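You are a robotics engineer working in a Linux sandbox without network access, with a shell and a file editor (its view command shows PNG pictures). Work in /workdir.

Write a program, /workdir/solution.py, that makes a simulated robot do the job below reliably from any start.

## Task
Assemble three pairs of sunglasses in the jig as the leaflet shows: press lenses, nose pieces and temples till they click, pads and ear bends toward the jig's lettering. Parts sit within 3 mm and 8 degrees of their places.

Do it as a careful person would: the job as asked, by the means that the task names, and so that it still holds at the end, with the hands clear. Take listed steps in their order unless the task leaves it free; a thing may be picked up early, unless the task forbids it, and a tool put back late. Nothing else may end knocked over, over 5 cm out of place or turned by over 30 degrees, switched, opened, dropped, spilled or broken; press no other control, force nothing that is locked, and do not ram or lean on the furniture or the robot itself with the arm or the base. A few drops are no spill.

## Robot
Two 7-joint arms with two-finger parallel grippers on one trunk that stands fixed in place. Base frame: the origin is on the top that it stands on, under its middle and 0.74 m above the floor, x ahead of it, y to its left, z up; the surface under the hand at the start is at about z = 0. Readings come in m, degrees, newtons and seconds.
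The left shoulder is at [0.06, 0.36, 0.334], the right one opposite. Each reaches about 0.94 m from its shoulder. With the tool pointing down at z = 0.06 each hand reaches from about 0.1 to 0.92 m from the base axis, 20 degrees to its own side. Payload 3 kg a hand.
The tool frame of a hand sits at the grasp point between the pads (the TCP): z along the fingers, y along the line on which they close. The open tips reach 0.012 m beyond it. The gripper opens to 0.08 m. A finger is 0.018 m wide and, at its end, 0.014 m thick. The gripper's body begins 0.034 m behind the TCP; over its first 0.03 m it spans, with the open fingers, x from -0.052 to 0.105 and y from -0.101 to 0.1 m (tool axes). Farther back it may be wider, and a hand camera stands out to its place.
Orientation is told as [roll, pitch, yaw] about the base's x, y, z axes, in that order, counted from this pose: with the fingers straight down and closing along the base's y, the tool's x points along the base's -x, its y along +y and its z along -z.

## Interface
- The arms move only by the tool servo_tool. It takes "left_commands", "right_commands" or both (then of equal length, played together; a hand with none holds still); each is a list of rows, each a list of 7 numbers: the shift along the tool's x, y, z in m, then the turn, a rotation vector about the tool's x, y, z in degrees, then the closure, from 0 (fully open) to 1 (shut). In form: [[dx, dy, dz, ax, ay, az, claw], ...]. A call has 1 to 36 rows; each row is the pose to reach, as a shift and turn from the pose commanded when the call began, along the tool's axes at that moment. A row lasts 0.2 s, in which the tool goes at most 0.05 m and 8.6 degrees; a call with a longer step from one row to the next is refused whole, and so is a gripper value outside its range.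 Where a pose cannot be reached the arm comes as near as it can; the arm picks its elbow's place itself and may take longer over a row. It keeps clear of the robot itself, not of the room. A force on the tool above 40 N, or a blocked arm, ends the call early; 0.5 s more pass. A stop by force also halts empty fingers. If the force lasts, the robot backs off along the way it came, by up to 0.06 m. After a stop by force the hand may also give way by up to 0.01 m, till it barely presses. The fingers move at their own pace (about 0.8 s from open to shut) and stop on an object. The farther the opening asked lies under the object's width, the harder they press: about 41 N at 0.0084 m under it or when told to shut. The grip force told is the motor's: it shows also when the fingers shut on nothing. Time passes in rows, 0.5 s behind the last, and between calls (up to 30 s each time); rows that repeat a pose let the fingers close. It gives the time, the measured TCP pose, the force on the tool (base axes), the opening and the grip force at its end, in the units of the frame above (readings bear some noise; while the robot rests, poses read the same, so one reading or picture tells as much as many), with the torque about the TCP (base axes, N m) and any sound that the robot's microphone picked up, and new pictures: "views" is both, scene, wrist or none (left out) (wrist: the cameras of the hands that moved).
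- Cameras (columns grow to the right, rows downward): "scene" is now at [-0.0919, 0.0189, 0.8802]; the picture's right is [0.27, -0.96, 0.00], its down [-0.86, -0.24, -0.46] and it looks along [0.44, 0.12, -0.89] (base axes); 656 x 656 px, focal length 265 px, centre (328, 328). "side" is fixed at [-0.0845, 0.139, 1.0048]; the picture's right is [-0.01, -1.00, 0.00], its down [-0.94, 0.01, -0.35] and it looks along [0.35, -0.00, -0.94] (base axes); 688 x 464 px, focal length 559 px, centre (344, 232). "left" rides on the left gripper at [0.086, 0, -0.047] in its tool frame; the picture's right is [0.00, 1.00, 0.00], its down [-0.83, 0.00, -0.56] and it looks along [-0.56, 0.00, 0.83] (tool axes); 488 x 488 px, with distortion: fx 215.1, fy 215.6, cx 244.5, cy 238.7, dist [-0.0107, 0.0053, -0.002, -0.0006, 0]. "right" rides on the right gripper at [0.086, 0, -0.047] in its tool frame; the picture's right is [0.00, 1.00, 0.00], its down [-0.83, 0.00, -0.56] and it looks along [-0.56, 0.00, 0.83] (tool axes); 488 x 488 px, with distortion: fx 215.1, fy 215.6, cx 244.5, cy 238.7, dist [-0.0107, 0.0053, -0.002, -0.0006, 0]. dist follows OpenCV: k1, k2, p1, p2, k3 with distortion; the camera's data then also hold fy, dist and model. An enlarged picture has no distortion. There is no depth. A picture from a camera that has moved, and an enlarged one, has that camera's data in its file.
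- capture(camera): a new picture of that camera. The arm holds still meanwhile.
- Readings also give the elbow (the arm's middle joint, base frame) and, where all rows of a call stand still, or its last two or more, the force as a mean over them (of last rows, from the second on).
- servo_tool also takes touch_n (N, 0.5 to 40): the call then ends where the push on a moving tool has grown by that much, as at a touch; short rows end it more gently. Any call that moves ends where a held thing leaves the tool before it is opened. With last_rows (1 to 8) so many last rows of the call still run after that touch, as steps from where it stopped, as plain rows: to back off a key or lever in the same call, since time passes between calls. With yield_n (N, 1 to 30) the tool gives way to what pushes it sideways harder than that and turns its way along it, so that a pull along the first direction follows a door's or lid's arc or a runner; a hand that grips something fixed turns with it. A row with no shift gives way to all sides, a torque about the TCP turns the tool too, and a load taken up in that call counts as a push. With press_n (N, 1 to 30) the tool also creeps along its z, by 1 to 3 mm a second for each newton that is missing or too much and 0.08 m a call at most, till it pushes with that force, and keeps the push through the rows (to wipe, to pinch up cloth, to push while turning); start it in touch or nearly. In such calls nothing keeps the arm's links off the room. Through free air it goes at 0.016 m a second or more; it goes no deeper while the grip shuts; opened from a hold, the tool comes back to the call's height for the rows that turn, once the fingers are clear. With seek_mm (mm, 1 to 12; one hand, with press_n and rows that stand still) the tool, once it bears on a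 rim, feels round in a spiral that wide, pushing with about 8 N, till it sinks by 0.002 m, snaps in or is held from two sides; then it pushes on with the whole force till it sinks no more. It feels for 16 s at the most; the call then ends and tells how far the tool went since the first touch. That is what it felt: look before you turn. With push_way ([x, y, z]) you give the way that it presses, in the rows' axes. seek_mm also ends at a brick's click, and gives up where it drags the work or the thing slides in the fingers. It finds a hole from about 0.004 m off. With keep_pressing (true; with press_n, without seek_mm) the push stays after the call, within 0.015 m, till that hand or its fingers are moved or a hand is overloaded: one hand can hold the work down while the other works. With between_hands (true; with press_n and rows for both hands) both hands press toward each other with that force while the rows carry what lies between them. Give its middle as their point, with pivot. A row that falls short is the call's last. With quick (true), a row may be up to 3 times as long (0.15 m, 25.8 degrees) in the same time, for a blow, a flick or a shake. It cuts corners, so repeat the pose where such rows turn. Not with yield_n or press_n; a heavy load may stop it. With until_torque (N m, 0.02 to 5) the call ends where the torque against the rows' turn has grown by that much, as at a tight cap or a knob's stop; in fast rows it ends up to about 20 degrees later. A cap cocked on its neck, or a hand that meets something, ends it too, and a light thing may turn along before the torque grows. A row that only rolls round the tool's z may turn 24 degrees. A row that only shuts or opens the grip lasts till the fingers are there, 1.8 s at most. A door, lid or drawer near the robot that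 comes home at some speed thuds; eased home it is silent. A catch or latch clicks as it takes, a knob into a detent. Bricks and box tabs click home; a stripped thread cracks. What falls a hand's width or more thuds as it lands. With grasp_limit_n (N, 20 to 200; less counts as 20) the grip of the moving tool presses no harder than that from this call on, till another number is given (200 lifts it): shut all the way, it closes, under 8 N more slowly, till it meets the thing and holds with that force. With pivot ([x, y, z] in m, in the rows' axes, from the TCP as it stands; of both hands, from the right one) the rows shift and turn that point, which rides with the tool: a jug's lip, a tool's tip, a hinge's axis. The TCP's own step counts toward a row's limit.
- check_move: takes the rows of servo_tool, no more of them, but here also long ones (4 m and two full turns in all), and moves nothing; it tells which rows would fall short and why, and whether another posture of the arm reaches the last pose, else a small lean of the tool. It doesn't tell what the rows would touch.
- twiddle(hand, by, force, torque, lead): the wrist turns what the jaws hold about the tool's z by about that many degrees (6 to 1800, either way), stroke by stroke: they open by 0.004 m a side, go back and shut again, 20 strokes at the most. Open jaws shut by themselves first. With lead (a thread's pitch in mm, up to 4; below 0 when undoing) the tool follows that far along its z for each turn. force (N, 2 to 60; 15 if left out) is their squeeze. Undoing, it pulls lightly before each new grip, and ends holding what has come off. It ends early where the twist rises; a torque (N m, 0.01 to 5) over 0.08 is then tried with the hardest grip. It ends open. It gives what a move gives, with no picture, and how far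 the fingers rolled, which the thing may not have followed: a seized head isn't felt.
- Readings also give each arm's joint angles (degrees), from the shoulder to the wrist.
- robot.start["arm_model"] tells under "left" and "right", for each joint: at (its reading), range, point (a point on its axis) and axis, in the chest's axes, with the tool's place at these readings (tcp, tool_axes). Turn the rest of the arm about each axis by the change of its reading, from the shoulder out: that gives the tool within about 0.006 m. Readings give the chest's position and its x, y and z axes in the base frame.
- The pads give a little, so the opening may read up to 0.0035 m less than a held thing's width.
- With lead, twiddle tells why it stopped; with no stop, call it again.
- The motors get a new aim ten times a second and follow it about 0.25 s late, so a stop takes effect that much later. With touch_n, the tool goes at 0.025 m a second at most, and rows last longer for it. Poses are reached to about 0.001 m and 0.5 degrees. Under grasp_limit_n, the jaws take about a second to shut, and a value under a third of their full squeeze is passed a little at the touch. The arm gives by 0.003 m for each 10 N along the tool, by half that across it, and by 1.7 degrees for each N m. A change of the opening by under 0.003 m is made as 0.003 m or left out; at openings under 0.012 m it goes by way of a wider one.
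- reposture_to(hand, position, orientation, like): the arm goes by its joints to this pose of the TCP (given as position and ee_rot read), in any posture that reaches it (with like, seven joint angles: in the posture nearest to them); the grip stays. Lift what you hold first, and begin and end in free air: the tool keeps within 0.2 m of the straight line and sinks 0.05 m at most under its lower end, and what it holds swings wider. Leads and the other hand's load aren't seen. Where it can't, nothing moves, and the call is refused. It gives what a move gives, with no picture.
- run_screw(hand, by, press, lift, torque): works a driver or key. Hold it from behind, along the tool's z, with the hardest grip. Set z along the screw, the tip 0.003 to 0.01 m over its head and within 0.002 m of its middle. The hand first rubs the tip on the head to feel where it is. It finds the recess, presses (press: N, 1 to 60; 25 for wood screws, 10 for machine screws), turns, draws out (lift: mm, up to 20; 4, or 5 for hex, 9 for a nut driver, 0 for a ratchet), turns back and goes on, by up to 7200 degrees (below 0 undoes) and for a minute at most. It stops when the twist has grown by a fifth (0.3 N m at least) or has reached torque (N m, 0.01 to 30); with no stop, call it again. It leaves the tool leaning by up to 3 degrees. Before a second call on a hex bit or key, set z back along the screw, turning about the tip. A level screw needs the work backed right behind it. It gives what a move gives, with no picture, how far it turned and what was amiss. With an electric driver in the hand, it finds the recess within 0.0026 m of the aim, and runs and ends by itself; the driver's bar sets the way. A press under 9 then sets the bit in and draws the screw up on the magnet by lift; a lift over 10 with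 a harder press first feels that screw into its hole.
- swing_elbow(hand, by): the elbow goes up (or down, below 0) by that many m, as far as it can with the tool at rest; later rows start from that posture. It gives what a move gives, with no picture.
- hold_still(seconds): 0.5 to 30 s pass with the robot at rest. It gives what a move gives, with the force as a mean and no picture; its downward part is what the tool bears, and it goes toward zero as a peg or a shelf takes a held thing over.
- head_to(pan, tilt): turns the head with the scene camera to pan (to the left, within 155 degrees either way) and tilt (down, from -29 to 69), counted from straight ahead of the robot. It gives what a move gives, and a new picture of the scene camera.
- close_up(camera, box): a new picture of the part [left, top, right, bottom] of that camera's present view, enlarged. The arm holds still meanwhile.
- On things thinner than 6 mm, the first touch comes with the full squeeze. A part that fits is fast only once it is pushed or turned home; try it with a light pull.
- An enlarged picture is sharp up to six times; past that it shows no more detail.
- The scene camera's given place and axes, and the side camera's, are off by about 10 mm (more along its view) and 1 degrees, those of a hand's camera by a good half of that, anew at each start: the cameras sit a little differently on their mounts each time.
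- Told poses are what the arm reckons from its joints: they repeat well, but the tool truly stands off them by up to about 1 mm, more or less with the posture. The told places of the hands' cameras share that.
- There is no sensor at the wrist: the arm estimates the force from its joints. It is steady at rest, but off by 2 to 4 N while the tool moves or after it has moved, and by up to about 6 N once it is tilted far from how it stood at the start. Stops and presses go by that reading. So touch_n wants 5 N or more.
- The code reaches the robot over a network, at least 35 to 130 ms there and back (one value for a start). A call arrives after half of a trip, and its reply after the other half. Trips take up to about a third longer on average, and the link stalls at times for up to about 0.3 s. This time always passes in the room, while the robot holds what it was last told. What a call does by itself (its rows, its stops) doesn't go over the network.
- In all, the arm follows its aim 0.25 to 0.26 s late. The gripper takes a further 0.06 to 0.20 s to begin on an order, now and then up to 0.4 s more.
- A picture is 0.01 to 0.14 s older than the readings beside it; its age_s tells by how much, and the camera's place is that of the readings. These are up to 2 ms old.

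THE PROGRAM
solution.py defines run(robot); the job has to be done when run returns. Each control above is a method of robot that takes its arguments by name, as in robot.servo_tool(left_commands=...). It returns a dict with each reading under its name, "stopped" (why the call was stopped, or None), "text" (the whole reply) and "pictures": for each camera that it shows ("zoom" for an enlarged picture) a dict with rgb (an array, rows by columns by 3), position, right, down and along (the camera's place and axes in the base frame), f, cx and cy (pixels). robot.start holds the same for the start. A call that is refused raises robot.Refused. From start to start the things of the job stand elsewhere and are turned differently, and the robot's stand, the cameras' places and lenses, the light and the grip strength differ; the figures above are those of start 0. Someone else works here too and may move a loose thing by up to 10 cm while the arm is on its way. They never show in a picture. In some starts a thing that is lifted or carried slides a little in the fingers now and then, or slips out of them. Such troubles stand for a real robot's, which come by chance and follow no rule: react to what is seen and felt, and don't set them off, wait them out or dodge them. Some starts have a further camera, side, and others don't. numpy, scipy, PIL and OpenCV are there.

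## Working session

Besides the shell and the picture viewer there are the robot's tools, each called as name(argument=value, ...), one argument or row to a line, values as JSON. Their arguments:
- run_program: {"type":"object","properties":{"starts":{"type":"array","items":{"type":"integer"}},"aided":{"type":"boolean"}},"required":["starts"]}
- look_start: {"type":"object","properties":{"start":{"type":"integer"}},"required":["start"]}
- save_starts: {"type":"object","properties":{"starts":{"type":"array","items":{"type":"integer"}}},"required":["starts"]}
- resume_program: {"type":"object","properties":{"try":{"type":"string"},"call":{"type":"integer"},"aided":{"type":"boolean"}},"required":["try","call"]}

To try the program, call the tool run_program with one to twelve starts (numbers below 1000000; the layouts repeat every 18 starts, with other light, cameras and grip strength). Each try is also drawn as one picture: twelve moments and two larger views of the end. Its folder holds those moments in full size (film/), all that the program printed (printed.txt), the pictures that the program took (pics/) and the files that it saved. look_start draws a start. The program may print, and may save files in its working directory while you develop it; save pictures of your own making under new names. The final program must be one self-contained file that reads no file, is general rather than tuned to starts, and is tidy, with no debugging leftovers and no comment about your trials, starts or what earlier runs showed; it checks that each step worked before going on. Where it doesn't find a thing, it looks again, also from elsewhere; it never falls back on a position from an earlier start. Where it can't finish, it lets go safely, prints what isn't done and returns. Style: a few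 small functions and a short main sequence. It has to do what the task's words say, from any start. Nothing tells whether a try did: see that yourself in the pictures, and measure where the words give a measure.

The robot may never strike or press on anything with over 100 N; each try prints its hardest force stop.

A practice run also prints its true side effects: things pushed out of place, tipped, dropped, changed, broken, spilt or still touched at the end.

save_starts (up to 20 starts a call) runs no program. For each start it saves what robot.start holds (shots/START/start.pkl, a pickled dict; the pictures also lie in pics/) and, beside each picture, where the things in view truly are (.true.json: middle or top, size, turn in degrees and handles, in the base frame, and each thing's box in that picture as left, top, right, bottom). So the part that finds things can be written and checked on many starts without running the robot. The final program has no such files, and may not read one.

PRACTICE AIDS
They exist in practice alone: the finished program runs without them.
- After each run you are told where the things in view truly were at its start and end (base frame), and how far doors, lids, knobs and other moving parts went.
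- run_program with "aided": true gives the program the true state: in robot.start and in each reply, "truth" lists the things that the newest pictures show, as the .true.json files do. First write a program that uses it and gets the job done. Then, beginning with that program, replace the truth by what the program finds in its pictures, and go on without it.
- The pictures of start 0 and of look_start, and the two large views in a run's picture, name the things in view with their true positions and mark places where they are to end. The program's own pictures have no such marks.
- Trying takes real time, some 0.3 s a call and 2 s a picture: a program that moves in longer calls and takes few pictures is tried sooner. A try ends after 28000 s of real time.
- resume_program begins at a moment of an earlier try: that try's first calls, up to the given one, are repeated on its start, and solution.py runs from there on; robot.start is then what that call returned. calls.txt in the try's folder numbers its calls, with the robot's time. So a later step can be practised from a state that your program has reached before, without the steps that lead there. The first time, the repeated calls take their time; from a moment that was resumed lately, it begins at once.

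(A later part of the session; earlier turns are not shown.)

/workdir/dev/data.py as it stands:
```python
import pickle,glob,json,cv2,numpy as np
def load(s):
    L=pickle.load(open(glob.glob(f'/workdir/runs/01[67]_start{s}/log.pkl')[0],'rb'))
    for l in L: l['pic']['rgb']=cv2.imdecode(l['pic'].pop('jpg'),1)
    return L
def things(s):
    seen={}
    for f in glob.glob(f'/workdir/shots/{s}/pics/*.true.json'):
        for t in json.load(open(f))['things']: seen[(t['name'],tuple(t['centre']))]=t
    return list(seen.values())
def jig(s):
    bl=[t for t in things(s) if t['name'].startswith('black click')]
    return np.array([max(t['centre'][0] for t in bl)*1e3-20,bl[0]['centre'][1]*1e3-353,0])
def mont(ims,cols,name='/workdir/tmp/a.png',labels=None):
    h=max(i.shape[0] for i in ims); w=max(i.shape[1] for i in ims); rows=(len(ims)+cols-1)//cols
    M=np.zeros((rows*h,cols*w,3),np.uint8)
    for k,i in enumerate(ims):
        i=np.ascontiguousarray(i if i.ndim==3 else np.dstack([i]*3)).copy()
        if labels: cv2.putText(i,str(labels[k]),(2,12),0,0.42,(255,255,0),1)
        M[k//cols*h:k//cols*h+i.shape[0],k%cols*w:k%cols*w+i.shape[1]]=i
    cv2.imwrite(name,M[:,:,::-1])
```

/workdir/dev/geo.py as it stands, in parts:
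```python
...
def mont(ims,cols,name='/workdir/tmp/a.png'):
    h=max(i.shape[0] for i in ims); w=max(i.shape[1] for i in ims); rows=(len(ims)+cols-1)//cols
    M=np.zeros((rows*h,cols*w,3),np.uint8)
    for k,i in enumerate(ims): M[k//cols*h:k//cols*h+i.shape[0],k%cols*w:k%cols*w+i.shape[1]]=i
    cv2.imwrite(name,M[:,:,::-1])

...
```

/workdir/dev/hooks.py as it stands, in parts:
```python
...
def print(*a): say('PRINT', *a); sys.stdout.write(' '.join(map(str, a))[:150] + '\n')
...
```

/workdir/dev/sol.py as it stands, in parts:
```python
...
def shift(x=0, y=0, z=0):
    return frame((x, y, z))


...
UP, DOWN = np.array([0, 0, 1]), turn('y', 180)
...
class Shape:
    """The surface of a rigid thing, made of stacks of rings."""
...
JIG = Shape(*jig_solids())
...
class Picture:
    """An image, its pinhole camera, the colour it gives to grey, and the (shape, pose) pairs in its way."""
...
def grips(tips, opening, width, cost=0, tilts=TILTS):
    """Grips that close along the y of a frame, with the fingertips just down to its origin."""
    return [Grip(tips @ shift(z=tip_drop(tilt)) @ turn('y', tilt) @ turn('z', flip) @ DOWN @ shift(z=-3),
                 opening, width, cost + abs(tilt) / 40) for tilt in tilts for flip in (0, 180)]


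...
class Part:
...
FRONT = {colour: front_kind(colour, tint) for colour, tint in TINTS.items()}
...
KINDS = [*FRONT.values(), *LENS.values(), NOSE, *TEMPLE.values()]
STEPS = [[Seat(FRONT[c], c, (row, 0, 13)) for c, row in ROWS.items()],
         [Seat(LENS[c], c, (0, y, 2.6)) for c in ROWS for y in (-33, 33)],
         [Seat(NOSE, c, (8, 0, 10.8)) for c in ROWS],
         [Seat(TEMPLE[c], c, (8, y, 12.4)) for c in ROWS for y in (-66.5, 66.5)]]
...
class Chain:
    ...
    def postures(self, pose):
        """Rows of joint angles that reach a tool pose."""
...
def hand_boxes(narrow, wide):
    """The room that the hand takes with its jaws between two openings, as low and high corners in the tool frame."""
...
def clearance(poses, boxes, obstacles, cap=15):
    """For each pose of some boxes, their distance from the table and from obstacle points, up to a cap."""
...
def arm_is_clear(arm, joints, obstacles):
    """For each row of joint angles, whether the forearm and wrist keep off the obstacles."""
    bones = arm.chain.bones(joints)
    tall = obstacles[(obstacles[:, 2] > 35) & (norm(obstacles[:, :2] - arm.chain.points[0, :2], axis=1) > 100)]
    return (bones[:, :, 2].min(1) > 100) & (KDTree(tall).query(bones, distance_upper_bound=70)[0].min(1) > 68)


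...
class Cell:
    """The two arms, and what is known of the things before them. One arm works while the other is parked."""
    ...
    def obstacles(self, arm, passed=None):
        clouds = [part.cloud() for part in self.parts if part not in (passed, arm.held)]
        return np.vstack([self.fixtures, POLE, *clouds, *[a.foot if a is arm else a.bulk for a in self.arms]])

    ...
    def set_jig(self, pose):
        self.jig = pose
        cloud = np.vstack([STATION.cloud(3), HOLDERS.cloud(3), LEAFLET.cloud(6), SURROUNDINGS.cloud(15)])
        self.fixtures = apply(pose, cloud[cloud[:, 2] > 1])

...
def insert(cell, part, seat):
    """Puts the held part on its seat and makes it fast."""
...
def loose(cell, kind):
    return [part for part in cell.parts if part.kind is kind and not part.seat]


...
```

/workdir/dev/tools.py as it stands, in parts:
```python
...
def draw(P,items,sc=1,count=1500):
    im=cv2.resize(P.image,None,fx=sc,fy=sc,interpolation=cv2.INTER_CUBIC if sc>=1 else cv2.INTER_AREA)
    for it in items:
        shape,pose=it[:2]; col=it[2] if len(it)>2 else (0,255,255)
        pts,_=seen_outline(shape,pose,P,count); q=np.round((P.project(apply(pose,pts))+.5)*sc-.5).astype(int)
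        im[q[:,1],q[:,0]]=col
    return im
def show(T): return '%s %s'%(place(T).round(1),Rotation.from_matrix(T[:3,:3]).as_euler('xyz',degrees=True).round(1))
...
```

```bash
cd /workdir; grep -v '   \. \|   pic' runs/020_start7/log.txt | cut -c1-210 | head -110
```

```text
   7    18    2   fit STATION [1] [361.4  28.8  -4.9][ 0.2  1.1 -0.4] d [-0.6  1.3 -3.9  0.2  1.1 -0.4] sup 0.32
   7    18    2   fit STATION [1] [363.  29.  -4.][ -0.5  -0.6 180. ] d [ 3.  -0.5 -3.  -0.5 -0.6 -0. ] sup 0.08
   7    18    2   fit STATION [1] [289.2  29.1  -6.4][-0.3 -0.1 -0.3] d [-0.8  1.6 -5.4 -0.3 -0.1 -0.3] sup 0.14
   9    21    4   fit STATION [2] [360.9  29.5  -4.8][-0.1  0.9 -0.3] d [-1.1  2.  -3.8 -0.1  0.9 -0.3] sup 0.29
   9    21    4   fit STATION [2] [361.7  30.5 -12.2][ -0.3  -0.  179.9] d [  0.3  -2.  -11.2  -0.3  -0.   -0.1] sup 0.11
   9    21    4   fit STATION [2] [289.1  29.8  -4.8][-0.2 -0.4 -0.3] d [-0.9  2.3 -3.8 -0.2 -0.4 -0.3] sup 0.18
  13    30    5   fit JIG [3] [ 4.9 -0.2 -5. ][0.1 0.4 0.5] d [ 4.9 -0.2 -5.   0.1  0.4  0.5] sup 0.63
  16    34    5   fit JIG [4] [10.6 -8.9 -5.6][ 0.4 -0.   0.5] d [10.6 -8.9 -5.6  0.4  0.   0.5] sup 0.59
  19    38    5   fit JIG [5] [  2.  -14.8  -5.5][-0.1 -0.3  0.6] d [  2.  -14.8  -5.5  -0.1  -0.3   0.6] sup 0.64
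  21    40    6   fit JIG [6] [ -3.2 -11.2  -4. ][-0.2 -0.3  0.6] d [ -3.2 -11.2  -4.   -0.2  -0.3   0.6] sup 0.69
  23    41    6   fit JIG [7] [-3.8 -4.7 -4.5][-0.3  0.   0.6] d [-3.8 -4.7 -4.5 -0.3  0.   0.6] sup 0.64
  26    45    6   fit JIG [8] [  6.4 -14.7  -4.9][ 0.3 -0.3  0.5] d [  6.4 -14.7  -4.9   0.3  -0.3   0.5] sup 0.66
  28    47    6   fit fingers [9] [-364.3  -25.1    4.4][-0.2  0.5 -0.1] d [-0.4 -1.  -0.6 -0.2  0.2 -0.5] sup 0.66
  29    49    7 CALIB left [-5.37, -0.81, -5.04, -0.45, -0.35, 0.32] [364.7  21.3  -0.2][ 0.   0.  -0.3] [179.  167.  144.5]
  34    57    7   fit JIG [10] [-6.8  8.2 -1.6][-0.6  0.4 -0.7] d [-6.8  8.2 -1.6 -0.6  0.4 -0.7] sup 0.61
  37    61    7   fit JIG [11] [-8.4 -8.5 -1.6][-0.2 -0.6 -0.7] d [-8.4 -8.5 -1.6 -0.2 -0.6 -0.7] sup 0.64
  40    65    7   fit JIG [12] [ 8.4 -9.6 -2.2][ 0.7 -0.4 -0.7] d [ 8.4 -9.6 -2.2  0.7 -0.4 -0.7] sup 0.65
  42    67    8   fit JIG [13] [11.5 -3.  -4.4][ 0.5 -0.  -0.9] d [11.5 -3.  -4.4  0.5 -0.  -0.9] sup 0.63
  44    68    8   fit JIG [14] [ 9.4  6.  -4.1][ 0.4  0.3 -0.9] d [ 9.4  6.  -4.1  0.4  0.3 -0.9] sup 0.71
  47    72    8   fit JIG [15] [ -0.6 -12.5  -3.3][-0.  -0.6 -0.8] d [ -0.6 -12.5  -3.3  -0.   -0.6  -0.8] sup 0.63
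  49    74    9   fit fingers [16] [-358.8  -11.1    1.8][0.8 0.5 1.4] d [-0.2  0.1  0.5  0.2  0.1  0.3] sup 0.57
  50    76    9 CALIB right [-13.79, 5.05, 2.48, -0.5, 0.96, -0.35] [365.5  20.5   0.1][ 0.   0.  -0.2] [177.2 168.  150. ]
  58    87    9   fit cream temple [17, 18] [-100.7  335.7   12.5][  0.4  -3.4 -89.2] d [-0.7 -0.7  0.   0.4 -0.4  0.8] sup 0.45
  58    87    9   fit cream temple [17, 18] [-61.  336.6  12.6][  0.1  -3.  -89.3] d [-1.6 -1.   0.2  0.2  0.   0.7] sup 0.46
  58    87    9   fit cream temple [17, 18] [-22.3 337.   12.7][ -0.8  -2.9 -88.4] d [-2.  -2.3  0.3 -0.7  0.1  1.6] sup 0.66
  58    87   10   fit cream temple [17, 18] [ 18.4 333.3  12.4][ -0.3  -3.8 -89.9] d [ 1.7 -1.6 -0.2 -0.3 -0.8  0.1] sup 0.70
  58    87   10   fit cream temple [17, 18] [ 58.1 332.4  12.1][ -0.1  -3.9 -91. ] d [ 2.6 -1.9 -0.6 -0.2 -0.9 -1. ] sup 0.54
  58    87   10   fit cream temple [17, 18] [ 98.  333.1  12.7][ -0.1  -3.8 -91.2] d [ 1.9 -2.   0.1 -0.2 -0.8 -1.2] sup 0.59
  58    87   10 RACK [('red', 0.25), ('red', 0.23), ('bla', 0.31), ('bla', 0.3), ('cre', 0.31), ('cre', 0.33)]
  64    99   14   sight nose piece [20] 0.42 0.12 0.06 0.04 [-119.7 -367.7   -1.8][   2.9  -25.  -162.9] TRUE d[-4.9 -0.5 -8.8] tilt 0
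  69   108   16   sight nose piece [21] 0.49 0.14 0.14 0.01 [ 153.3 -313.9    4.8][  5.8 -10.   20.8] TRUE d[259.2  49.4  -0.9] tilt 0
  75   117   16   sight nose piece [22, 23] 0.44 0.11 0.09 [ 152.1 -314.3    5. ][ 0.4 -0.8 21.5] TRUE d[257.9  48.8   0.1] tilt 0
  80   123   17   sight nose piece [24, 25] 0.38 0.11 0.10 [ 151.9 -314.5    5.4][ 0.8 -1.3 21.2] TRUE d[257.7  48.7   0.5] tilt 0
  83   127   19   sight nose piece [26] 0.46 0.10 0.06 0.04 [-225.3 -184.8    3.3][  -6.4    0.2 -136. ] TRUE d[ 0.3  1.9 -1.5] tilt 0
  85   131   22   sight blue lens [27] 0.92 0.92 0.92 0.91 0.91 0.88 0.88 0.87 0.87 0.86 [   1.6 -159.2   20.6][ 4.8 -6.4  0.7] TRUE d[ 1.6  1.3 -3. ] tilt 0
  85   131   22   sight green lens [27] 0.86 0.85 0.85 0.84 0.84 0.83 0.83 0.82 0.82 0.81 [ -68.3 -224.9   19.3][-3.4  2.7  0.3] TRUE d[ 0.5  0.8 -4.3] tilt 0
  87   135   24   sight brown lens [28] 0.78 0.77 0.76 0.76 0.75 0.75 0.74 0.69 0.69 0.69 [  73.1 -231.2   22.8][ 1.5  0.4 -0.4] TRUE d[ 0.9  1.  -0.8] tilt 0
  91   142   26   sight cream front [30] 0.51 [-38.3 -18.4  13. ][-0.6 -1.6 71.1] TRUE d[1.  1.1 0.4] tilt 0
 102   158   30   sight black front [35] 0.42 [-172.5  258.     0.1][ -0.   -0.4 160.9] TRUE d[0.9 1.  0.4] tilt 0
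 104   161   31   sight red front [36] 0.52 [-17.4 209.9  17.9][   0.5    0.9 -108.1] TRUE d[0.7 1.4 0.3] tilt 0
 104   161   31 SEARCHED missing []
 104   161   31 WORK cream front cream (-72, 0, 13)
 109   169   32   sight cream front [37, 38] 0.48 0.48 [-39. -19.  13.][-0.  -0.  71.1] TRUE d[0.5 0.6 0.4] tilt 0
 109   169   32  plan cream front right cost 0.0 open 52 pick [-39.  -19.   26.2][   0.     0.  -108.9] put [-72.    0.   31.2][  0.  -0. 180.]
 112   172   32   fit cream front [39] [-38.9 -19.3  12.6][ 0.   0.2 71.1] d [-0.3 -0.2 -0.4  0.1  0.2 -0. ] sup 0.74
 120   190   32   fit cream front [40] [-72.2  -0.   58.3][-0.4  0.  -0.1] d [ 0.4 -0.2 -0.1 -0.2  0.2 -0.1] sup 0.62
 120   190   33   fit cream front [40] [-72.2  -0.   58.3][-0.4  0.1 -0.1] d [ 0.4 -0.2 -0.1 -0.2  0.3 -0.1] sup 0.61
 120   190   33  HOLD cream front [-0.4 -0.1 -0.1  0.2  0.2 -0.1]
 121   190   33   fit JIG [41] [-0.1 -0.7 -0.4][0.1 0.  0.1] d [-0.1 -0.7 -0.4  0.1  0.   0.1] sup 0.77
 124   198   33  GAP cream front -0.1
 131   208   34   sight cream front [42, 43] 0.55 0.55 [-72.2  -0.6  13.7][ 0.1  0.  -0.1] TRUE d[0.3 0.1 1. ] tilt 0
 131   208   34 DONE cream front [-72.2  -0.6  12.6][ 0.   0.  -0.1]
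 131   208   34 WORK red front red (0, 0, 13)
 137   217   35   sight red front [44, 45] 0.44 0.42 [-17.6 209.6  18. ][  -0.2    0.3 -108.1] TRUE d[0.6 1.  0.3] tilt 0
 137   217   35  plan red front right cost 0.0 open 52 pick [-17.6 209.5  31.2][ 0.2 -0.3 71.9] put [ 0.   0.  31.2][  0.  -0. 180.]
 140   222   35   fit red front [46] [-17.8 209.5  17.9][   0.     0.6 -108. ] d [ 0.1 -0.2 -0.1  0.2  0.3  0.1] sup 0.69
 149   238   35   fit red front [47] [ 0.2 -0.6 58.4][ 0.2 -0.3 -0.1] d [ 0.5 -0.2 -0.2  0.1 -0.3 -0.3] sup 0.65
 149   238   36   fit red front [47] [ 0.2 -0.6 58.4][ 0.1 -0.3 -0.1] d [ 0.5 -0.2 -0.3  0.  -0.3 -0.2] sup 0.65
 149   238   36  HOLD red front [-0.4 -0.2 -0.2 -0.1 -0.3 -0.3]
 150   238   36   fit JIG [48] [ 0.2 -0.4 -0.3][0.  0.1 0. ] d [ 0.2 -0.4 -0.3  0.   0.1  0. ] sup 0.65
 153   246   36  GAP red front -0.1
 160   255   37   sight red front [49, 50] 0.45 0.41 [-0.2  0.2 13.2][0.  0.5 0. ] TRUE d[0.3 0.7 0.5] tilt 0
 160   255   37 DONE red front [-0.2  0.2 12.7][0. 0. 0.]
 160   255   37 WORK black front black (72, 0, 13)
 164   261   38   sight black front [51, 52] 0.41 0.39 [-173.   257.7   -0.1][ -0.2  -0.4 160.9] TRUE d[0.4 0.7 0.2] tilt 0
 164   261   42  plan black front None
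 164   261   42  ASIDE black front
 164   261   47  plan black front None
 164   261   47 PRINT Trying again: the black front cannot be gripped where it lies.
 165   272   47 WORK black front black (72, 0, 13)
 169   276   48   sight black front [53, 54] 0.41 0.40 [-173.   257.5   -0.2][ -0.1  -0.5 160.9] TRUE d[0.4 0.5 0.2] tilt 0
 169   276   52  plan black front None
 169   276   52  ASIDE black front
 169   276   56  plan black front None
 169   276   56 PRINT Trying again: the black front cannot be gripped where it lies.
 170   286   56 WORK black front black (72, 0, 13)
 174   290   58   sight black front [55, 56] 0.39 0.39 [-173.1  257.7   -0.2][ -0.1  -0.7 161. ] TRUE d[0.3 0.7 0.2] tilt 0
 174   290   62  plan black front None
 174   290   62  ASIDE black front
 174   290   66  plan black front None
 174   290   66 PRINT Trying again: the black front cannot be gripped where it lies.
 175   301   66 WORK black front black (72, 0, 13)
 179   305   68   sight black front [57, 58] 0.40 0.40 [-173.1  257.8   -0.4][ -0.2  -0.6 160.9] TRUE d[ 0.3  0.7 -0.1] tilt 0
 179   305   72  plan black front None
 179   305   72  ASIDE black front
 179   305   77  plan black front None
 179   305   77 PRINT Trying again: the black front cannot be gripped where it lies.
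 180   316   77 WORK black front black (72, 0, 13)
 184   320   78   sight black front [59, 60] 0.39 0.37 [-173.   257.7    0.3][ -0.   -0.5 161. ] TRUE d[0.4 0.7 0.7] tilt 0
 184   320   82  plan black front None
 184   320   82  ASIDE black front
 184   320   86  plan black front None
 184   320   86 PRINT Trying again: the black front cannot be gripped where it lies.
 185   331   86 WORK black front black (72, 0, 13)
 189   335   88   sight black front [61, 62] 0.40 0.40 [-172.8  257.6    0.2][ -0.1  -0.3 160.9] TRUE d[0.5 0.6 0.6] tilt 0
 189   335   91  plan black front None
 189   335   91  ASIDE black front
 189   335   96  plan black front None
 189   335   96 PRINT Trying again: the black front cannot be gripped where it lies.
 190   346   96 WORK black front black (72, 0, 13)
 194   350   97   sight black front [63, 64] 0.40 0.40 [-173.   257.6   -0. ][ -0.1  -0.5 160.9] TRUE d[0.4 0.6 0.3] tilt 0
 194   350  101  plan black front None
 194   350  101  ASIDE black front
 194   350  105  plan black front None
 194   350  105 PRINT Trying again: the black front cannot be gripped where it lies.
 195   360  105 WORK black front black (72, 0, 13)
 199   364  106   sight black front [65, 66] 0.40 0.40 [-172.9  257.4   -0.1][ -0.1  -0.4 161. ] TRUE d[0.5 0.4 0.3] tilt 0
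 199   364  110  plan black front None
 199   364  110  ASIDE black front
 199   364  115  plan black front None
```

```bash
cd /workdir; cat >> dev/tools.py <<'E'

# ---- replay of logged runs
class _Rob:
    def __init__(s,start): s.start=start
def rundir(r): return glob.glob(f'/workdir/runs/{r}*')[0] if '/' not in r else r
def state(r,n=None):
    d=rundir(r); ns=sorted(int(f.split('/')[-1][:-4]) for f in glob.glob(d+'/s/*.pkl')); n=max(k for k in ns if n is None or k<=n)
    S=pickle.load(open(f'{d}/s/{n}.pkl','rb')); c=Cell(_Rob(pickle.load(open(d+'/start.pkl','rb')))); c.set_jig(S['jig'])
    c.arm=next((a for a in c.arms if a.name==S['arm']),None)
    for a,(a.mount,a.grey,a.claw,a.aim,a.joints) in zip(c.arms,S['arms']): a.pose=a.aim
    for name,pose,m,seat,tries in S['parts']:
        p=Part(KIND[name],pose,m); p.tries=tries; c.parts.append(p)
        p.seat=seat and next(s for step in STEPS for s in step if s.kind is p.kind and (s.colour,s.place)==seat)
    return c
KIND={k.name:k for k in KINDS}
def lpic(r,i):
    D=pickle.load(open(f'{rundir(r)}/p/{i}.pkl','rb')); bl=[]
    for t,T in D['blockers']: s=Shape.__new__(Shape); s.triangles=t; bl.append((s,T))
    P=Picture(np.ascontiguousarray(cv2.imdecode(D['png'],1)[:,:,::-1]),D['camera'],D['focal'],D['centre'],D['grey'],bl); P.tool=D['tool']; P.hand=D['hand']; P.truth=D['truth']; P.id=i; return P
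def stream(f):
    out=[]
    try:
        with open(f,'rb') as h:
            while True: out.append(pickle.load(h))
    except (EOFError,FileNotFoundError): return out
def annotated(r,i,sc=1):
    P=lpic(r,i); d=rundir(r); items=[]
    for name,ids,g,T,a in stream(d+'/fits.pkl'):
        if i in ids and (name in KIND or name=='JIG'): items.append((KIND[name].shape if name in KIND else JIG,T))
    S=[(KIND[name].shape,f[0][1]) for name,ids,f in stream(d+'/sight.pkl') if i in ids and f and f[0][0]>.1]
    if any(i in ids for _,ids,_ in stream(d+'/sight.pkl')): items=S
    return draw(P,items,sc,300)
E
cat > tmp/v.py <<'E'
import sys; sys.path.insert(0,'/workdir/dev')
from tools import *
r=sys.argv[1]; ids=list(map(int,sys.argv[2:])); sc=1 if len(ids)<=6 else .7
mont([annotated(r,i,sc) for i in ids],min(len(ids),3 if len(ids)<=6 else 4),labels=ids)
E
cat > tmp/p3.py <<'E'
import sys; sys.path.insert(0,'/workdir/dev')
from tools import *
c=state('020_start7'); p=loose(c,FRONT['black'])[0]; k=p.kind
for arm in c.arms:
    ob=c.obstacles(arm,p)
    for g in k.grips[:18]:
        T=p.pose@g.pose; H=shift(z=40)@T; Q=arm.chain.postures(H)
        print(arm.name,show(T@DOWN),'clear',clearance(np.array([T,H]),hand_boxes(g.width,g.opening),ob),len(Q),arm_is_clear(arm,Q,ob) if len(Q) else '',Q[:1].round())
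E
export OMP_NUM_THREADS=1; python tmp/p3.py; grep -v '   \. \|   pic' runs/020_start3/log.txt | cut -c1-200 | sed -n '/SEARCHED/,$p' | grep -v '  fit' | head -90
```

```text
left [195.3 277.9  14.5] [ -0.1 -40.5 160.8] clear [-26.98  -8.03] 1 [ True] [[  53.    5.  -25.  170.   11.   46. -181.]]
left [195.3 277.9  14.5] [  0.1  40.5 -19.2] clear [-10.95  -8.03] 1 [ True] [[ 53.   5. -25. 170.  11.  46.  -1.]]
left [194.9 278.1  14.5] [ -0.1 -30.5 160.8] clear [-18.14  -7.12] 0  []
left [194.9 278.1  14.5] [  0.1  30.5 -19.2] clear [-9.76 -7.12] 1 [False] [[140.  69. -76. 170.  77.  88. -43.]]
left [194.4 278.2  14.5] [ -0.1 -20.5 160.8] clear [-8.1  -5.18] 7 [ True  True  True  True  True  True  True] [[-14.  30.  49. 156. 144. -29.  52.]]
left [194.4 278.2  14.5] [  0.1  20.5 -19.2] clear [-13.95 -13.94] 5 [ True  True  True  True  True] [[  -3.   26.   36.  154.  156.  -27. -143.]]
left [194.  278.4  14.1] [ -0.1 -10.5 160.8] clear [-2.99  0.83] 7 [ True  True  True  True  True  True  True] [[-16.  22.  59. 165. 132. -19.  71.]]
left [194.  278.4  14.1] [  0.1  10.5 -19.2] clear [-15.39 -15.38] 6 [ True  True  True  True  True  True] [[  81.   27.  -68.  170. -114.  -26.  108.]]
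left [193.5 278.6  13.3] [ -0.1  -0.5 160.8] clear [1.23 9.4 ] 8 [ True  True  True  True  True  True  True  True] [[ 25.   7.  23. 170. 145.  -5.  64.]]
left [193.5 278.6  13.3] [  0.1   0.5 -19.2] clear [-15.37 -15.36] 6 [ True  True  True  True  True  True] [[  25.    7.   23.  170.  145.   -5. -116.]]
left [193.  278.8  14.1] [ -0.1   9.5 160.8] clear [-13.34 -13.91] 0  []
left [193.  278.8  14.1] [  0.1  -9.5 -19.2] clear [-15.35 -15.36] 0  []
left [192.5 278.9  14.5] [ -0.1  19.5 160.7] clear [-34.42 -35.57] 0  []
left [192.5 278.9  14.5] [  0.1 -19.5 -19.3] clear [-34.42 -35.57] 0  []
left [192.  279.1  14.5] [ -0.1  29.5 160.7] clear [-42.44 -42.44] 0  []
left [192.  279.1  14.5] [  0.1 -29.5 -19.3] clear [-42.44 -42.44] 0  []
left [191.6 279.2  14.6] [ -0.1  39.5 160.7] clear [-29.74 -29.74] 0  []
left [191.6 279.2  14.6] [  0.1 -39.5 -19.3] clear [-29.74 -29.74] 0  []
right [195.3 277.9  14.5] [ -0.1 -40.5 160.8] clear [-26.98  -8.03] 5 [ True  True  True  True  True] [[  63.   45.    8.   99.   48.   50. -128.]]
right [195.3 277.9  14.5] [  0.1  40.5 -19.2] clear [-10.95  -9.24] 4 [ True  True  True  True] [[63. 45.  8. 99. 48. 50. 52.]]
right [194.9 278.1  14.5] [ -0.1 -30.5 160.8] clear [-18.14  -7.12] 5 [ True  True  True  True  True] [[  67.   43.    7.  101.   39.   44. -120.]]
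right [194.9 278.1  14.5] [  0.1  30.5 -19.2] clear [-10.07 -10.07] 4 [ True  True  True  True] [[ 67.  43.   7. 101.  39.  44.  60.]]
right [194.4 278.2  14.5] [ -0.1 -20.5 160.8] clear [-8.1  -5.18] 5 [ True  True False  True  True] [[  71.   41.    4.  102.   29.   39. -110.]]
right [194.4 278.2  14.5] [  0.1  20.5 -19.2] clear [-10.07 -10.07] 4 [ True  True False  True] [[ 71.  41.   4. 102.  29.  39.  70.]]
right [194.  278.4  14.1] [ -0.1 -10.5 160.8] clear [-4.06 -3.2 ] 5 [ True  True False  True  True] [[ 75.  41.   2. 103.  15.  36. -97.]]
right [194.  278.4  14.1] [  0.1  10.5 -19.2] clear [-10.04 -10.05] 4 [ True  True False  True] [[ 75.  41.   2. 103.  15.  36.  83.]]
right [193.5 278.6  13.3] [ -0.1  -0.5 160.8] clear [-9.06 -9.15] 5 [False False False False False] [[ 78.  41.   0. 103.   1.  36. -83.]]
right [193.5 278.6  13.3] [  0.1   0.5 -19.2] clear [-10.04 -10.03] 4 [False False False False] [[ 78.  41.   0. 103.   1.  36.  97.]]
right [193.  278.8  14.1] [ -0.1   9.5 160.8] clear [-32.63 -33.4 ] 5 [False False False False False] [[ 81.  41.  -2. 101. -13.  40. -71.]]
right [193.  278.8  14.1] [  0.1  -9.5 -19.2] clear [-32.63 -33.4 ] 4 [False False False False] [[ 81.  41.  -2. 101. -13.  40. 109.]]
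right [192.5 278.9  14.5] [ -0.1  19.5 160.7] clear [-37.13 -37.14] 5 [False False False False False] [[ 84.  43.  -3.  98. -24.  46. -60.]]
right [192.5 278.9  14.5] [  0.1 -19.5 -19.3] clear [-37.13 -37.14] 4 [False False False False] [[ 92.  43. -11.  99. -16.  44. 115.]]
right [192.  279.1  14.5] [ -0.1  29.5 160.7] clear [-29.67 -33.31] 5 [False False False False False] [[ 88.  45.  -4.  95. -33.  53. -53.]]
right [192.  279.1  14.5] [  0.1 -29.5 -19.3] clear [-29.67 -33.31] 4 [False False False False] [[107.  49. -27.  96. -11.  48. 115.]]
right [191.6 279.2  14.6] [ -0.1  39.5 160.7] clear [-33.43 -30.46] 5 [False False False False False] [[ 91.  48.  -5.  90. -40.  61. -48.]]
right [191.6 279.2  14.6] [  0.1 -39.5 -19.3] clear [-33.43 -30.46] 4 [False False False False] [[121.  58. -41.  93.  -3.  53. 113.]]
 129   207   37 SEARCHED missing []
 129   207   37 WORK red front red (0, 0, 13)
 135   218   38   sight red front [48, 49] 0.45 0.44 [-84.5  16.3  13.3][ -0.2   0.3 -74.8] TRUE d[-0.1 -0.7  0. ] tilt 0
 135   218   39  plan red front right cost 0.0 open 52 pick [-84.5  16.3  26.5][  0.2  -0.3 105.2] put [ 0.   0.  31.2][  0.  -0. 180.]
 149   243   39  HOLD red front [-0.4  0.4 -0.   0.1 -0.5  0.1]
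 153   250   39  GAP red front -0.1
 162   265   40   sight red front [53, 54] 0.43 0.43 [ 0.1  0.5 13. ][0.3 1.  0. ] TRUE d[-0.3 -0.3 -0.3] tilt 0
 162   265   40 DONE red front [ 0.1  0.5 13.1][0. 0. 0.]
 162   265   40 WORK cream front cream (-72, 0, 13)
 167   272   42   sight cream front [55, 56] 0.51 0.51 [-187.1  284.3    0.2][   0.2    0.1 -164.8] TRUE d[-0.5 -1.  -0.1] tilt 0
 167   272   45  plan cream front left cost 4.0 open 15 pick [-161.1  238.8   13.5][-0.1  0.1 69.9] put [-85.1  50.8  31.2][   0.    -0.  -125.3]
 188   311   46  HOLD cream front [ 2.6  0.5 -2.5  0.1  0.9  3.6]
 192   318   46  GAP cream front 3.1
 199   328   47   sight cream front [60, 61] 0.52 0.52 [-71.1   5.2  17.1][ 2.7 -0.2 -0.7] TRUE d[ 0.4 -0.   0.8] tilt 3
 199   328   47 PRINT Trying again: the cream front does not lie in its nest.
 200   330   47 WORK black front black (72, 0, 13)
 206   340   48   sight black front [62, 63] 0.37 0.28 [-103.9  104.9    7.3][ -0.3 -15.7 -89.9] TRUE d[0.3 0.6 0.8] tilt 16
 206   340   49  plan black front left cost 0.2 open 52 pick [-103.8  108.2   20.9][ -0.3  -5.7 -89.9] put [72.5  0.  32. ][ 0. 10. -0.]
 221   365   49  HOLD black front [-0.8 -0.3 -0.6  0.   4.1 -0. ]
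 223   367   49  HOLD black front [-0.4  0.2  0.   0.  -0.1  0. ]
 227   374   50  GAP black front -0.1
 234   384   51   sight black front [68, 69] 0.38 0.38 [73.1  1.2 13.5][-0.3 -0.2 -0.2] TRUE d[0.6 0.7 0.1] tilt 0
 234   384   51 DONE black front [73.1  1.2 14.2][ 0.   0.  -0.2]
 234   384   51 WORK cream front cream (-72, 0, 13)
 239   392   52   sight cream front [70, 71] 0.49 0.44 [-71.    5.1  17.1][ 2.8 -0.3 -0.7] TRUE d[ 0.5 -0.2  0.8] tilt 3
 239   392   52  plan cream front left cost 0.0 open 52 pick [-71.    4.4  30.3][ 2.8 -0.3 -0.7] put [-72.    0.   31.2][-0. -0. -0.]
 249   411   52  HOLD cream front [-0.8 -0.2  0.7 -0.   1.  -0. ]
 253   419   52  GAP cream front 0.1
 260   429   53   sight cream front [75, 76] 0.40 0.40 [-71.    1.4  12.7][-0.4 -4.3 -0.4] TRUE d[ 0.1  0.5 -0.7] tilt 0
 260   429   53 PRINT Trying again: the cream front does not lie in its nest.
 261   431   53 WORK cream front cream (-72, 0, 13)
 266   438   54   sight cream front [77, 78] 0.52 0.52 [-71.5   1.5  13.8][ 0.  -0.4 -0.4] TRUE d[-0.1  0.5  0.5] tilt 0
 266   438   55  plan cream front left cost 0.0 open 52 pick [-71.6   1.5  27. ][ 0.  -0.4 -0.4] put [-72.    0.   31.2][-0. -0. -0.]
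 276   457   55  HOLD cream front [-0.7 -0.4 -0.2 -0.1 -1.   0.1]
 280   465   55  GAP cream front -0.1
 287   475   56   sight cream front [82, 83] 0.50 0.42 [-71.2   0.8  13.7][-0.3  0.3 -0.2] TRUE d[ 0.3 -0.1  0.3] tilt 0
 287   475   56 DONE cream front [-71.2   0.8  13.6][ 0.   0.  -0.2]
 287   475   56 WORK blue lens cream (0, -33, 2.6)
 292   483   57   sight blue lens [84, 85] 0.70 0.70 0.70 0.70 0.70 0.22 [  -0.1 -158.8   24.4][-1.1 -1.1 -1.3] TRUE d[-0.1  0.5  0.2] tilt 0
 292   483   58  plan blue lens left cost 0.0 open 46 pick [  -0.3 -158.6   35.9][  1.1  -1.1 -91.3] put [-71.3 -32.2  32.7][  0.   -0.  -90.2]
 304   503   58  HOLD blue lens [-0.5 -0.1  0.1 -1.   0.1  0.5]
 308   510   58  GAP blue lens 4.5
 319   532   58 DONE blue lens [-71.6 -31.4  16.6][-0.1 -0.  -0.1]
 319   532   58 WORK blue lens cream (0, 33, 2.6)
 325   540   60   sight blue lens [89, 90] 0.76 0.76 0.76 0.76 0.75 0.75 [  -5.1 -234.6   24.3][-1.1  2.9 -2.7] TRUE d[0.2 0.7 0.1] tilt 0
 325   540   60  plan blue lens left cost 0.0 open 46 pick [  -4.5 -234.4   35.8][ -2.9  -1.1 -92.7] put [-71.1  33.8  32.7][  0.   -0.  -90.2]
 338   564   60  HOLD blue lens [-0.1  0.2  0.2  0.4 -0.7  0.1]
 342   571   61  GAP blue lens 4.5
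 351   589   61 DONE blue lens [-71.9  35.   16.5][-0.   0.1 -0. ]
 351   589   61 WORK brown lens red (0, -33, 2.6)
 360   605   62   sight brown lens [94, 95] 0.43 0.43 0.43 0.43 0.43 0.42 [  67.8 -239.1   24.5][ 0.9 -0.7 -0.6] TRUE d[-0.9 -0.5  0.2] tilt 0
 362   608   63   sight brown lens [96] 0.61 0.61 0.60 0.59 0.59 0.51 0.50 0.49 0.48 0.39 [  67.5 -239.1   24.1][ 0.8  2.4 -3.2] TRUE d[-1.2 -0.6 -0.2] tilt 0
 367   615   64   sight brown lens [97, 98] 0.41 0.41 0.40 0.40 0.40 0.40 [  68.1 -239.    25.1][ 1.2  0.5 -3. ] TRUE d[-0.6 -0.5  0.8] tilt 0
 372   622   65   sight brown lens [99, 100] 0.41 0.41 0.40 0.40 0.39 0.39 [  68.  -238.9   24.4][ 0.6  0.7 -2.2] TRUE d[-0.7 -0.4  0.1] tilt 0
 377   629   66   sight brown lens [101, 102] 0.40 0.40 0.40 0.39 0.39 0.38 [  67.8 -239.2   24.8][ 1.1  0.1 -1.6] TRUE d[-0.9 -0.7  0.5] tilt 0
 382   635   67   sight brown lens [103, 104] 0.41 0.40 0.40 0.40 0.40 0.40 [  67.9 -238.7   24.2][ 1.   1.6 -2.9] TRUE d[-0.9 -0.1 -0.1] tilt 0
 388   644   68   sight brown lens [105, 106] 0.53 0.53 0.52 0.52 0.51 0.51 [  67.9 -239.1   24.5][0.1 0.4 0.4] TRUE d[-0.8 -0.6  0.2] tilt 0
 388   644   68 SEARCHED missing []
 388   644   68 WORK brown lens red (0, 33, 2.6)
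 394   655   70   sight brown lens [107, 108] 0.42 0.41 0.41 0.41 0.41 0.40 [  71.1 -159.8   24.2][-1.   1.6  2.6] TRUE d[-0.9 -0.2 -0.1] tilt 0
 396   657   71   sight brown lens [109] 0.60 0.60 0.60 0.59 0.59 0.50 0.49 0.49 0.35 0.21 [  67.6 -239.6   23.4][ 1.1  2.6 -4.7] TRUE d[-1.1 -1.1 -0.9] tilt 0
 401   665   72   sight brown lens [110, 111] 0.34 0.34 0.33 0.32 0.32 0.31 [  71.7 -159.7   24.2][0.7 0.1 0.4] TRUE d[-0.3 -0.2 -0.1] tilt 0
 406   672   73   sight brown lens [112, 113] 0.39 0.39 0.38 0.38 0.38 0.37 [  71.5 -160.    24.3][ 1.1 -0.7 -8.2] TRUE d[-0.5 -0.4  0.1] tilt 0
 411   679   74   sight brown lens [114, 115] 0.42 0.41 0.41 0.41 0.41 0.40 [  71.8 -159.9   24.1][ 0.8 -0.  -0.9] TRUE d[-0.2 -0.3 -0.1] tilt 0
 416   686   75   sight brown lens [116, 117] 0.37 0.37 0.36 0.35 0.34 0.09 [  71.4 -159.9   24.7][ 0.7 -0.6  0.7] TRUE d[-0.5 -0.4  0.4] tilt 0
 418   690   75   sight brown lens [118] 0.13 0.03 [ 147.6 -116.8    9.9][ 66.2 -12.2 -17.9] TRUE d[ 75.4  42.8 -14.5] tilt 0
 420   692   76   sight brown lens [119] 0.11 0.06 [ -85.4 -189.4   11. ][-30.1  -7.5  -8.9] TRUE d[-157.3  -30.3  -13.3] tilt 0
 429   705   78   sight brown lens [123] 0.11 0.11 0.10 0.09 0.06 [ 39.4 147.8  13.3][59.1 15.6 19.5] TRUE d[-33.5 307.  -11.1] tilt 0
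 438   719   79   sight brown lens [126] 0.19 0.09 0.08 [-257.9 -208.8   15.1][ 46.1 -21.3 -23. ] TRUE d[-326.8   28.5   -9.3] tilt 0
 465   762   85   sight brown lens [135] 0.20 0.16 0.05 0.04 0.04 0.04 0.02 [ 274.2 -598.9   17.8][67.   0.9 -0.1] TRUE d[ 206.6 -359.9   -6.6] tilt 0
 469   770   85   sight brown lens [136] 0.14 0.13 0.06 0.06 0.05 0.05 0.05 0.04 [215. 267.  14.][87.   7.5 -1.7] TRUE d[141.7 426.8 -10.5] tilt 0
 469   770   87 PRINT Trying again: the right arm found no way.
 470   774   87 WORK green lens black (0, -33, 2.6)
 478   788   89   sight green lens [137, 138] 0.58 0.58 0.58 0.57 0.57 0.12 [ -72.7 -231.3   24.9][ 0.2  0.4 -0. ] TRUE d[-0.4 -0.2  0.7] tilt 0
 478   788   89  plan green lens left cost 0.0 open 50 pick [ -72.6 -231.3   36.4][ -0.4   0.2 -90. ] put [ 73.  -31.8  33.3][  0.   -0.  -90.2]
 490   808   89  HOLD green lens [ 0.   0.2 -0.3 -0.2  0.6 -0.1]
 494   816   89  GAP green lens 4.6
 507   840   89 DONE green lens [ 72.8 -31.3  16.2][ 0.   0.  -0.1]
 507   840   89 WORK green lens black (0, 33, 2.6)
 512   848   91   sight green lens [142, 143] 0.60 0.59 0.59 0.59 0.59 0.58 [ -72.1 -158.6   24.2][ 0.6  1.2 -0.4] TRUE d[-0.1  0.5 -0.1] tilt 0
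 512   848   91  plan green lens left cost 0.0 open 50 pick [ -71.9 -158.7   35.7][ -1.2   0.6 -90.4] put [73.2 34.2 33.3][  0.   -0.  -90.2]
 524   870   91  HOLD green lens [-0.1  0.5  0.1  0.1  0.3 -0.2]
 528   878   91  GAP green lens 5.0
 541   902   92 DONE green lens [72.6 34.5 16.7][-0.2  0.1 -0.2]
 541   902   92 WORK brown lens red (0, -33, 2.6)
 550   916   93   sight brown lens [147, 148] 0.39 0.38 0.38 0.38 0.37 0.37 [  67.6 -239.2   24.5][ 1.3 -1.   0.9] TRUE d[-1.2 -0.7  0.2] tilt 0
 552   920   93   sight brown lens [149] 0.49 0.49 0.49 0.48 0.47 0.40 0.40 0.40 0.30 0.29 [  67.4 -239.1   23.3][24.1 26.4 14.2] TRUE d[-1.2 -0.7 -1. ] tilt 0
 558   930   94   sight brown lens [150, 151] 0.50 0.50 0.50 0.50 0.49 0.49 [  67.9 -239.    24.5][ 0.1  0.6 -1.7] TRUE d[-0.8 -0.5  0.2] tilt 0
 564   940   95   sight brown lens [152, 153] 0.41 0.41 0.41 0.41 0.40 0.40 [  71.5 -159.5   24.3][-0.4  0.6 -1.8] TRUE d[-0.5  0.   0. ] tilt 0
 569   947   97   sight brown lens [154, 155] 0.37 0.36 0.36 0.36 0.36 0.35 [  71.6 -159.9   24.2][0.7 0.1 0.1] TRUE d[-0.3 -0.4 -0. ] tilt 0
```

```bash
cd /workdir; export OMP_NUM_THREADS=1; python tmp/v.py 020_start3 94 95 96 57 58 59 75 76 84 86 87 88; grep -n 'REFUSED\|STOP' runs/020_start3/log.txt | grep -v touch_n | cut -c1-330 | head -20; sed -n '/^ 167 /,/^ 193 /p' runs/020_start3/log.txt | cut -c1-220
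```

```text
479: 350   587   61    . servo l {'press_n': 18} [292.9 -46.8  30.7] [  0  -1 -90] F [ 0 -1  4] w0.0  heard: snap STOP ol passed its limit at 40 N (the readings are from after the stop); the commanded pose is now the measured one
 167   272   41    pic 56 r
 167   272   42   sight cream front [55, 56] 0.51 0.51 [-187.1  284.3    0.2][   0.2    0.1 -164.8] TRUE d[-0.5 -1.  -0.1] tilt 0
 167   272   45  plan cream front left cost 4.0 open 15 pick [-161.1  238.8   13.5][-0.1  0.1 69.9] put [-85.1  50.8  31.2][   0.    -0.  -125.3]
 168   278   45    . repos r  [458.6 -46.8 454.1] [ 0  0 45] F [ 0 -2  2] w52.3 q[ 38 -10   0 112   0  78  -6]  
 169   280   45    . repos r  [ 349.8 -360.3  700.1] [0 0 0] F [-1 -2  1] w52.3 q[  0 -31   0  92   0 119   0]  
 170   282   45    . repos l  [539.4 392.6 580.4] [ 31   9 -36] F [2 1 2] w79.6 q[ 18 -19  -8 108 -34  85 -27]  
 171   284   45    . repos l  [638.6 245.1 428.7] [  34   48 -100] F [ 3 -1  2] w79.6 q[ 36  -7 -15 124 -68  52 -54]  
 172   285   45    . repos l  [501.1  69.5 196.7] [-25  39 141] F [3 1 1] w79.6 q[  55    5  -23  140 -103   20  -81]  
 173   287   45    . repos l  [202.  157.9  52.9] [ 0  0 70] F [ 1 -1  1] w79.6 q[  77   16  -34  156 -138  -14 -108]  
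 174   289   45    . servo l  [202.1 157.8  52.8] [ 0  0 70] F [ 1 -2  2] w15.1   
 175   289   45    pic 57 l
 175   289   45   fit cream front [57] [-186.4  285.     0.6][  -0.4    0.8 -164.9] d [-0.8 -0.4  0.4 -0.6  0.7 -0.1] sup 0.59
 176   290   45    . servo l  [203.1 158.3  53.1] [-1 -1 70] F [1 0 0] w15.1   
 177   292   45    . servo l {'touch_n': 8} [203.2 158.   31.4] [-1 -1 70] F [-1 -2  3] w15.1   
 178   296   45    . servo l {'touch_n': 6} [202.8 157.9  13.4] [-1 -1 70] F [ 1 -1  2] w15.1   
 179   298   45    . servo l {'grasp_limit_n': 22} [202.7 157.9  13.5] [-1 -1 70] F [ 1 -2  3] w6.8   
 180   299   45    . servo l  [202.5 158.1  53.1] [-1 -1 70] F [ 1 -1  0] w6.8   
 181   302   45    . repos l  [203.2 158.7 119.9] [ 0 -1 70] F [ 1  0 -1] w6.8 q[ 120   10  -71  153 -160  -25  -79]  
 182   303   45    . repos l  [205.1  32.7 111.5] [ -1  16 109] F [ 0 -2 -1] w6.5 q[ 104    9  -52  152 -120  -12  -75]  
 183   305   45    . repos l  [254.6 -38.9 124.9] [  6  23 153] F [ 1  0 -3] w6.5 q[ 92   8 -37 150 -80   0 -71]  
 184   307   45    . repos l  [294.3 -46.4 127.6] [  10   14 -163] F [ 1 -1  1] w6.5 q[ 73   8 -16 149 -40  13 -68]  
 185   309   45    . repos l  [278.7 -30.2 120.5] [   0    0 -125] F [3 0 1] w6.5 q[ 59   7   2 148  -1  25 -64]  
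 186   310   45    . repos l  [279.3 -30.7  70.8] [   0    0 -125] F [0 0 5] w6.5 q[ 59  15   2 147  -2  18 -63]  
 187   311   46    . repos l  [279.2 -30.4  70.8] [   0    0 -125] F [ 0 -1  4] w6.5 q[ 59  15   2 147  -2  18 -63]  
 188   311   46    pic 58 l
 188   311   46   fit cream front [58] [-72.4   0.   55.7][1.9 1.4 0.1] d [-0.   0.5 -2.2  2.1  1.7  0.4] sup 0.26
 188   311   46   fit cream front [58] [-71.1  -1.7  56.1][-0.9  0.2  3.3] d [ 1.2 -1.2 -1.9 -0.8  0.5  3.6] sup 0.42
 188   311   46  HOLD cream front [ 2.6  0.5 -2.5  0.1  0.9  3.6]
 189   311   46    pic 59 l
 189   311   46   fit JIG [59] [0.8 2.  0.9][-0.4  0.2 -0.1] d [ 0.8  2.   0.9 -0.4  0.2 -0.1] sup 0.42
 190   312   46    . servo l  [282.1 -25.7  70.6] [   0    0 -129] F [ 0 -2  0] w6.5   
 191   314   46    . servo l {'touch_n': 8} [282.1 -26.2  45.1] [   0    0 -129] F [ 0 -2  2] w6.5   
 192   318   46    . servo l {'touch_n': 6} [282.  -26.   32.5] [   0    0 -129] F [ 0 -3  2] w6.8   STOP l changed by as much as was asked; the commanded pose now lies on the row's line, as far along as the tool got
 192   318   46  GAP cream front 3.1
 193   319   46    . servo l  [281.9 -26.   32.4] [   0    0 -129] F [ 1 -3  2] w14.8   
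```

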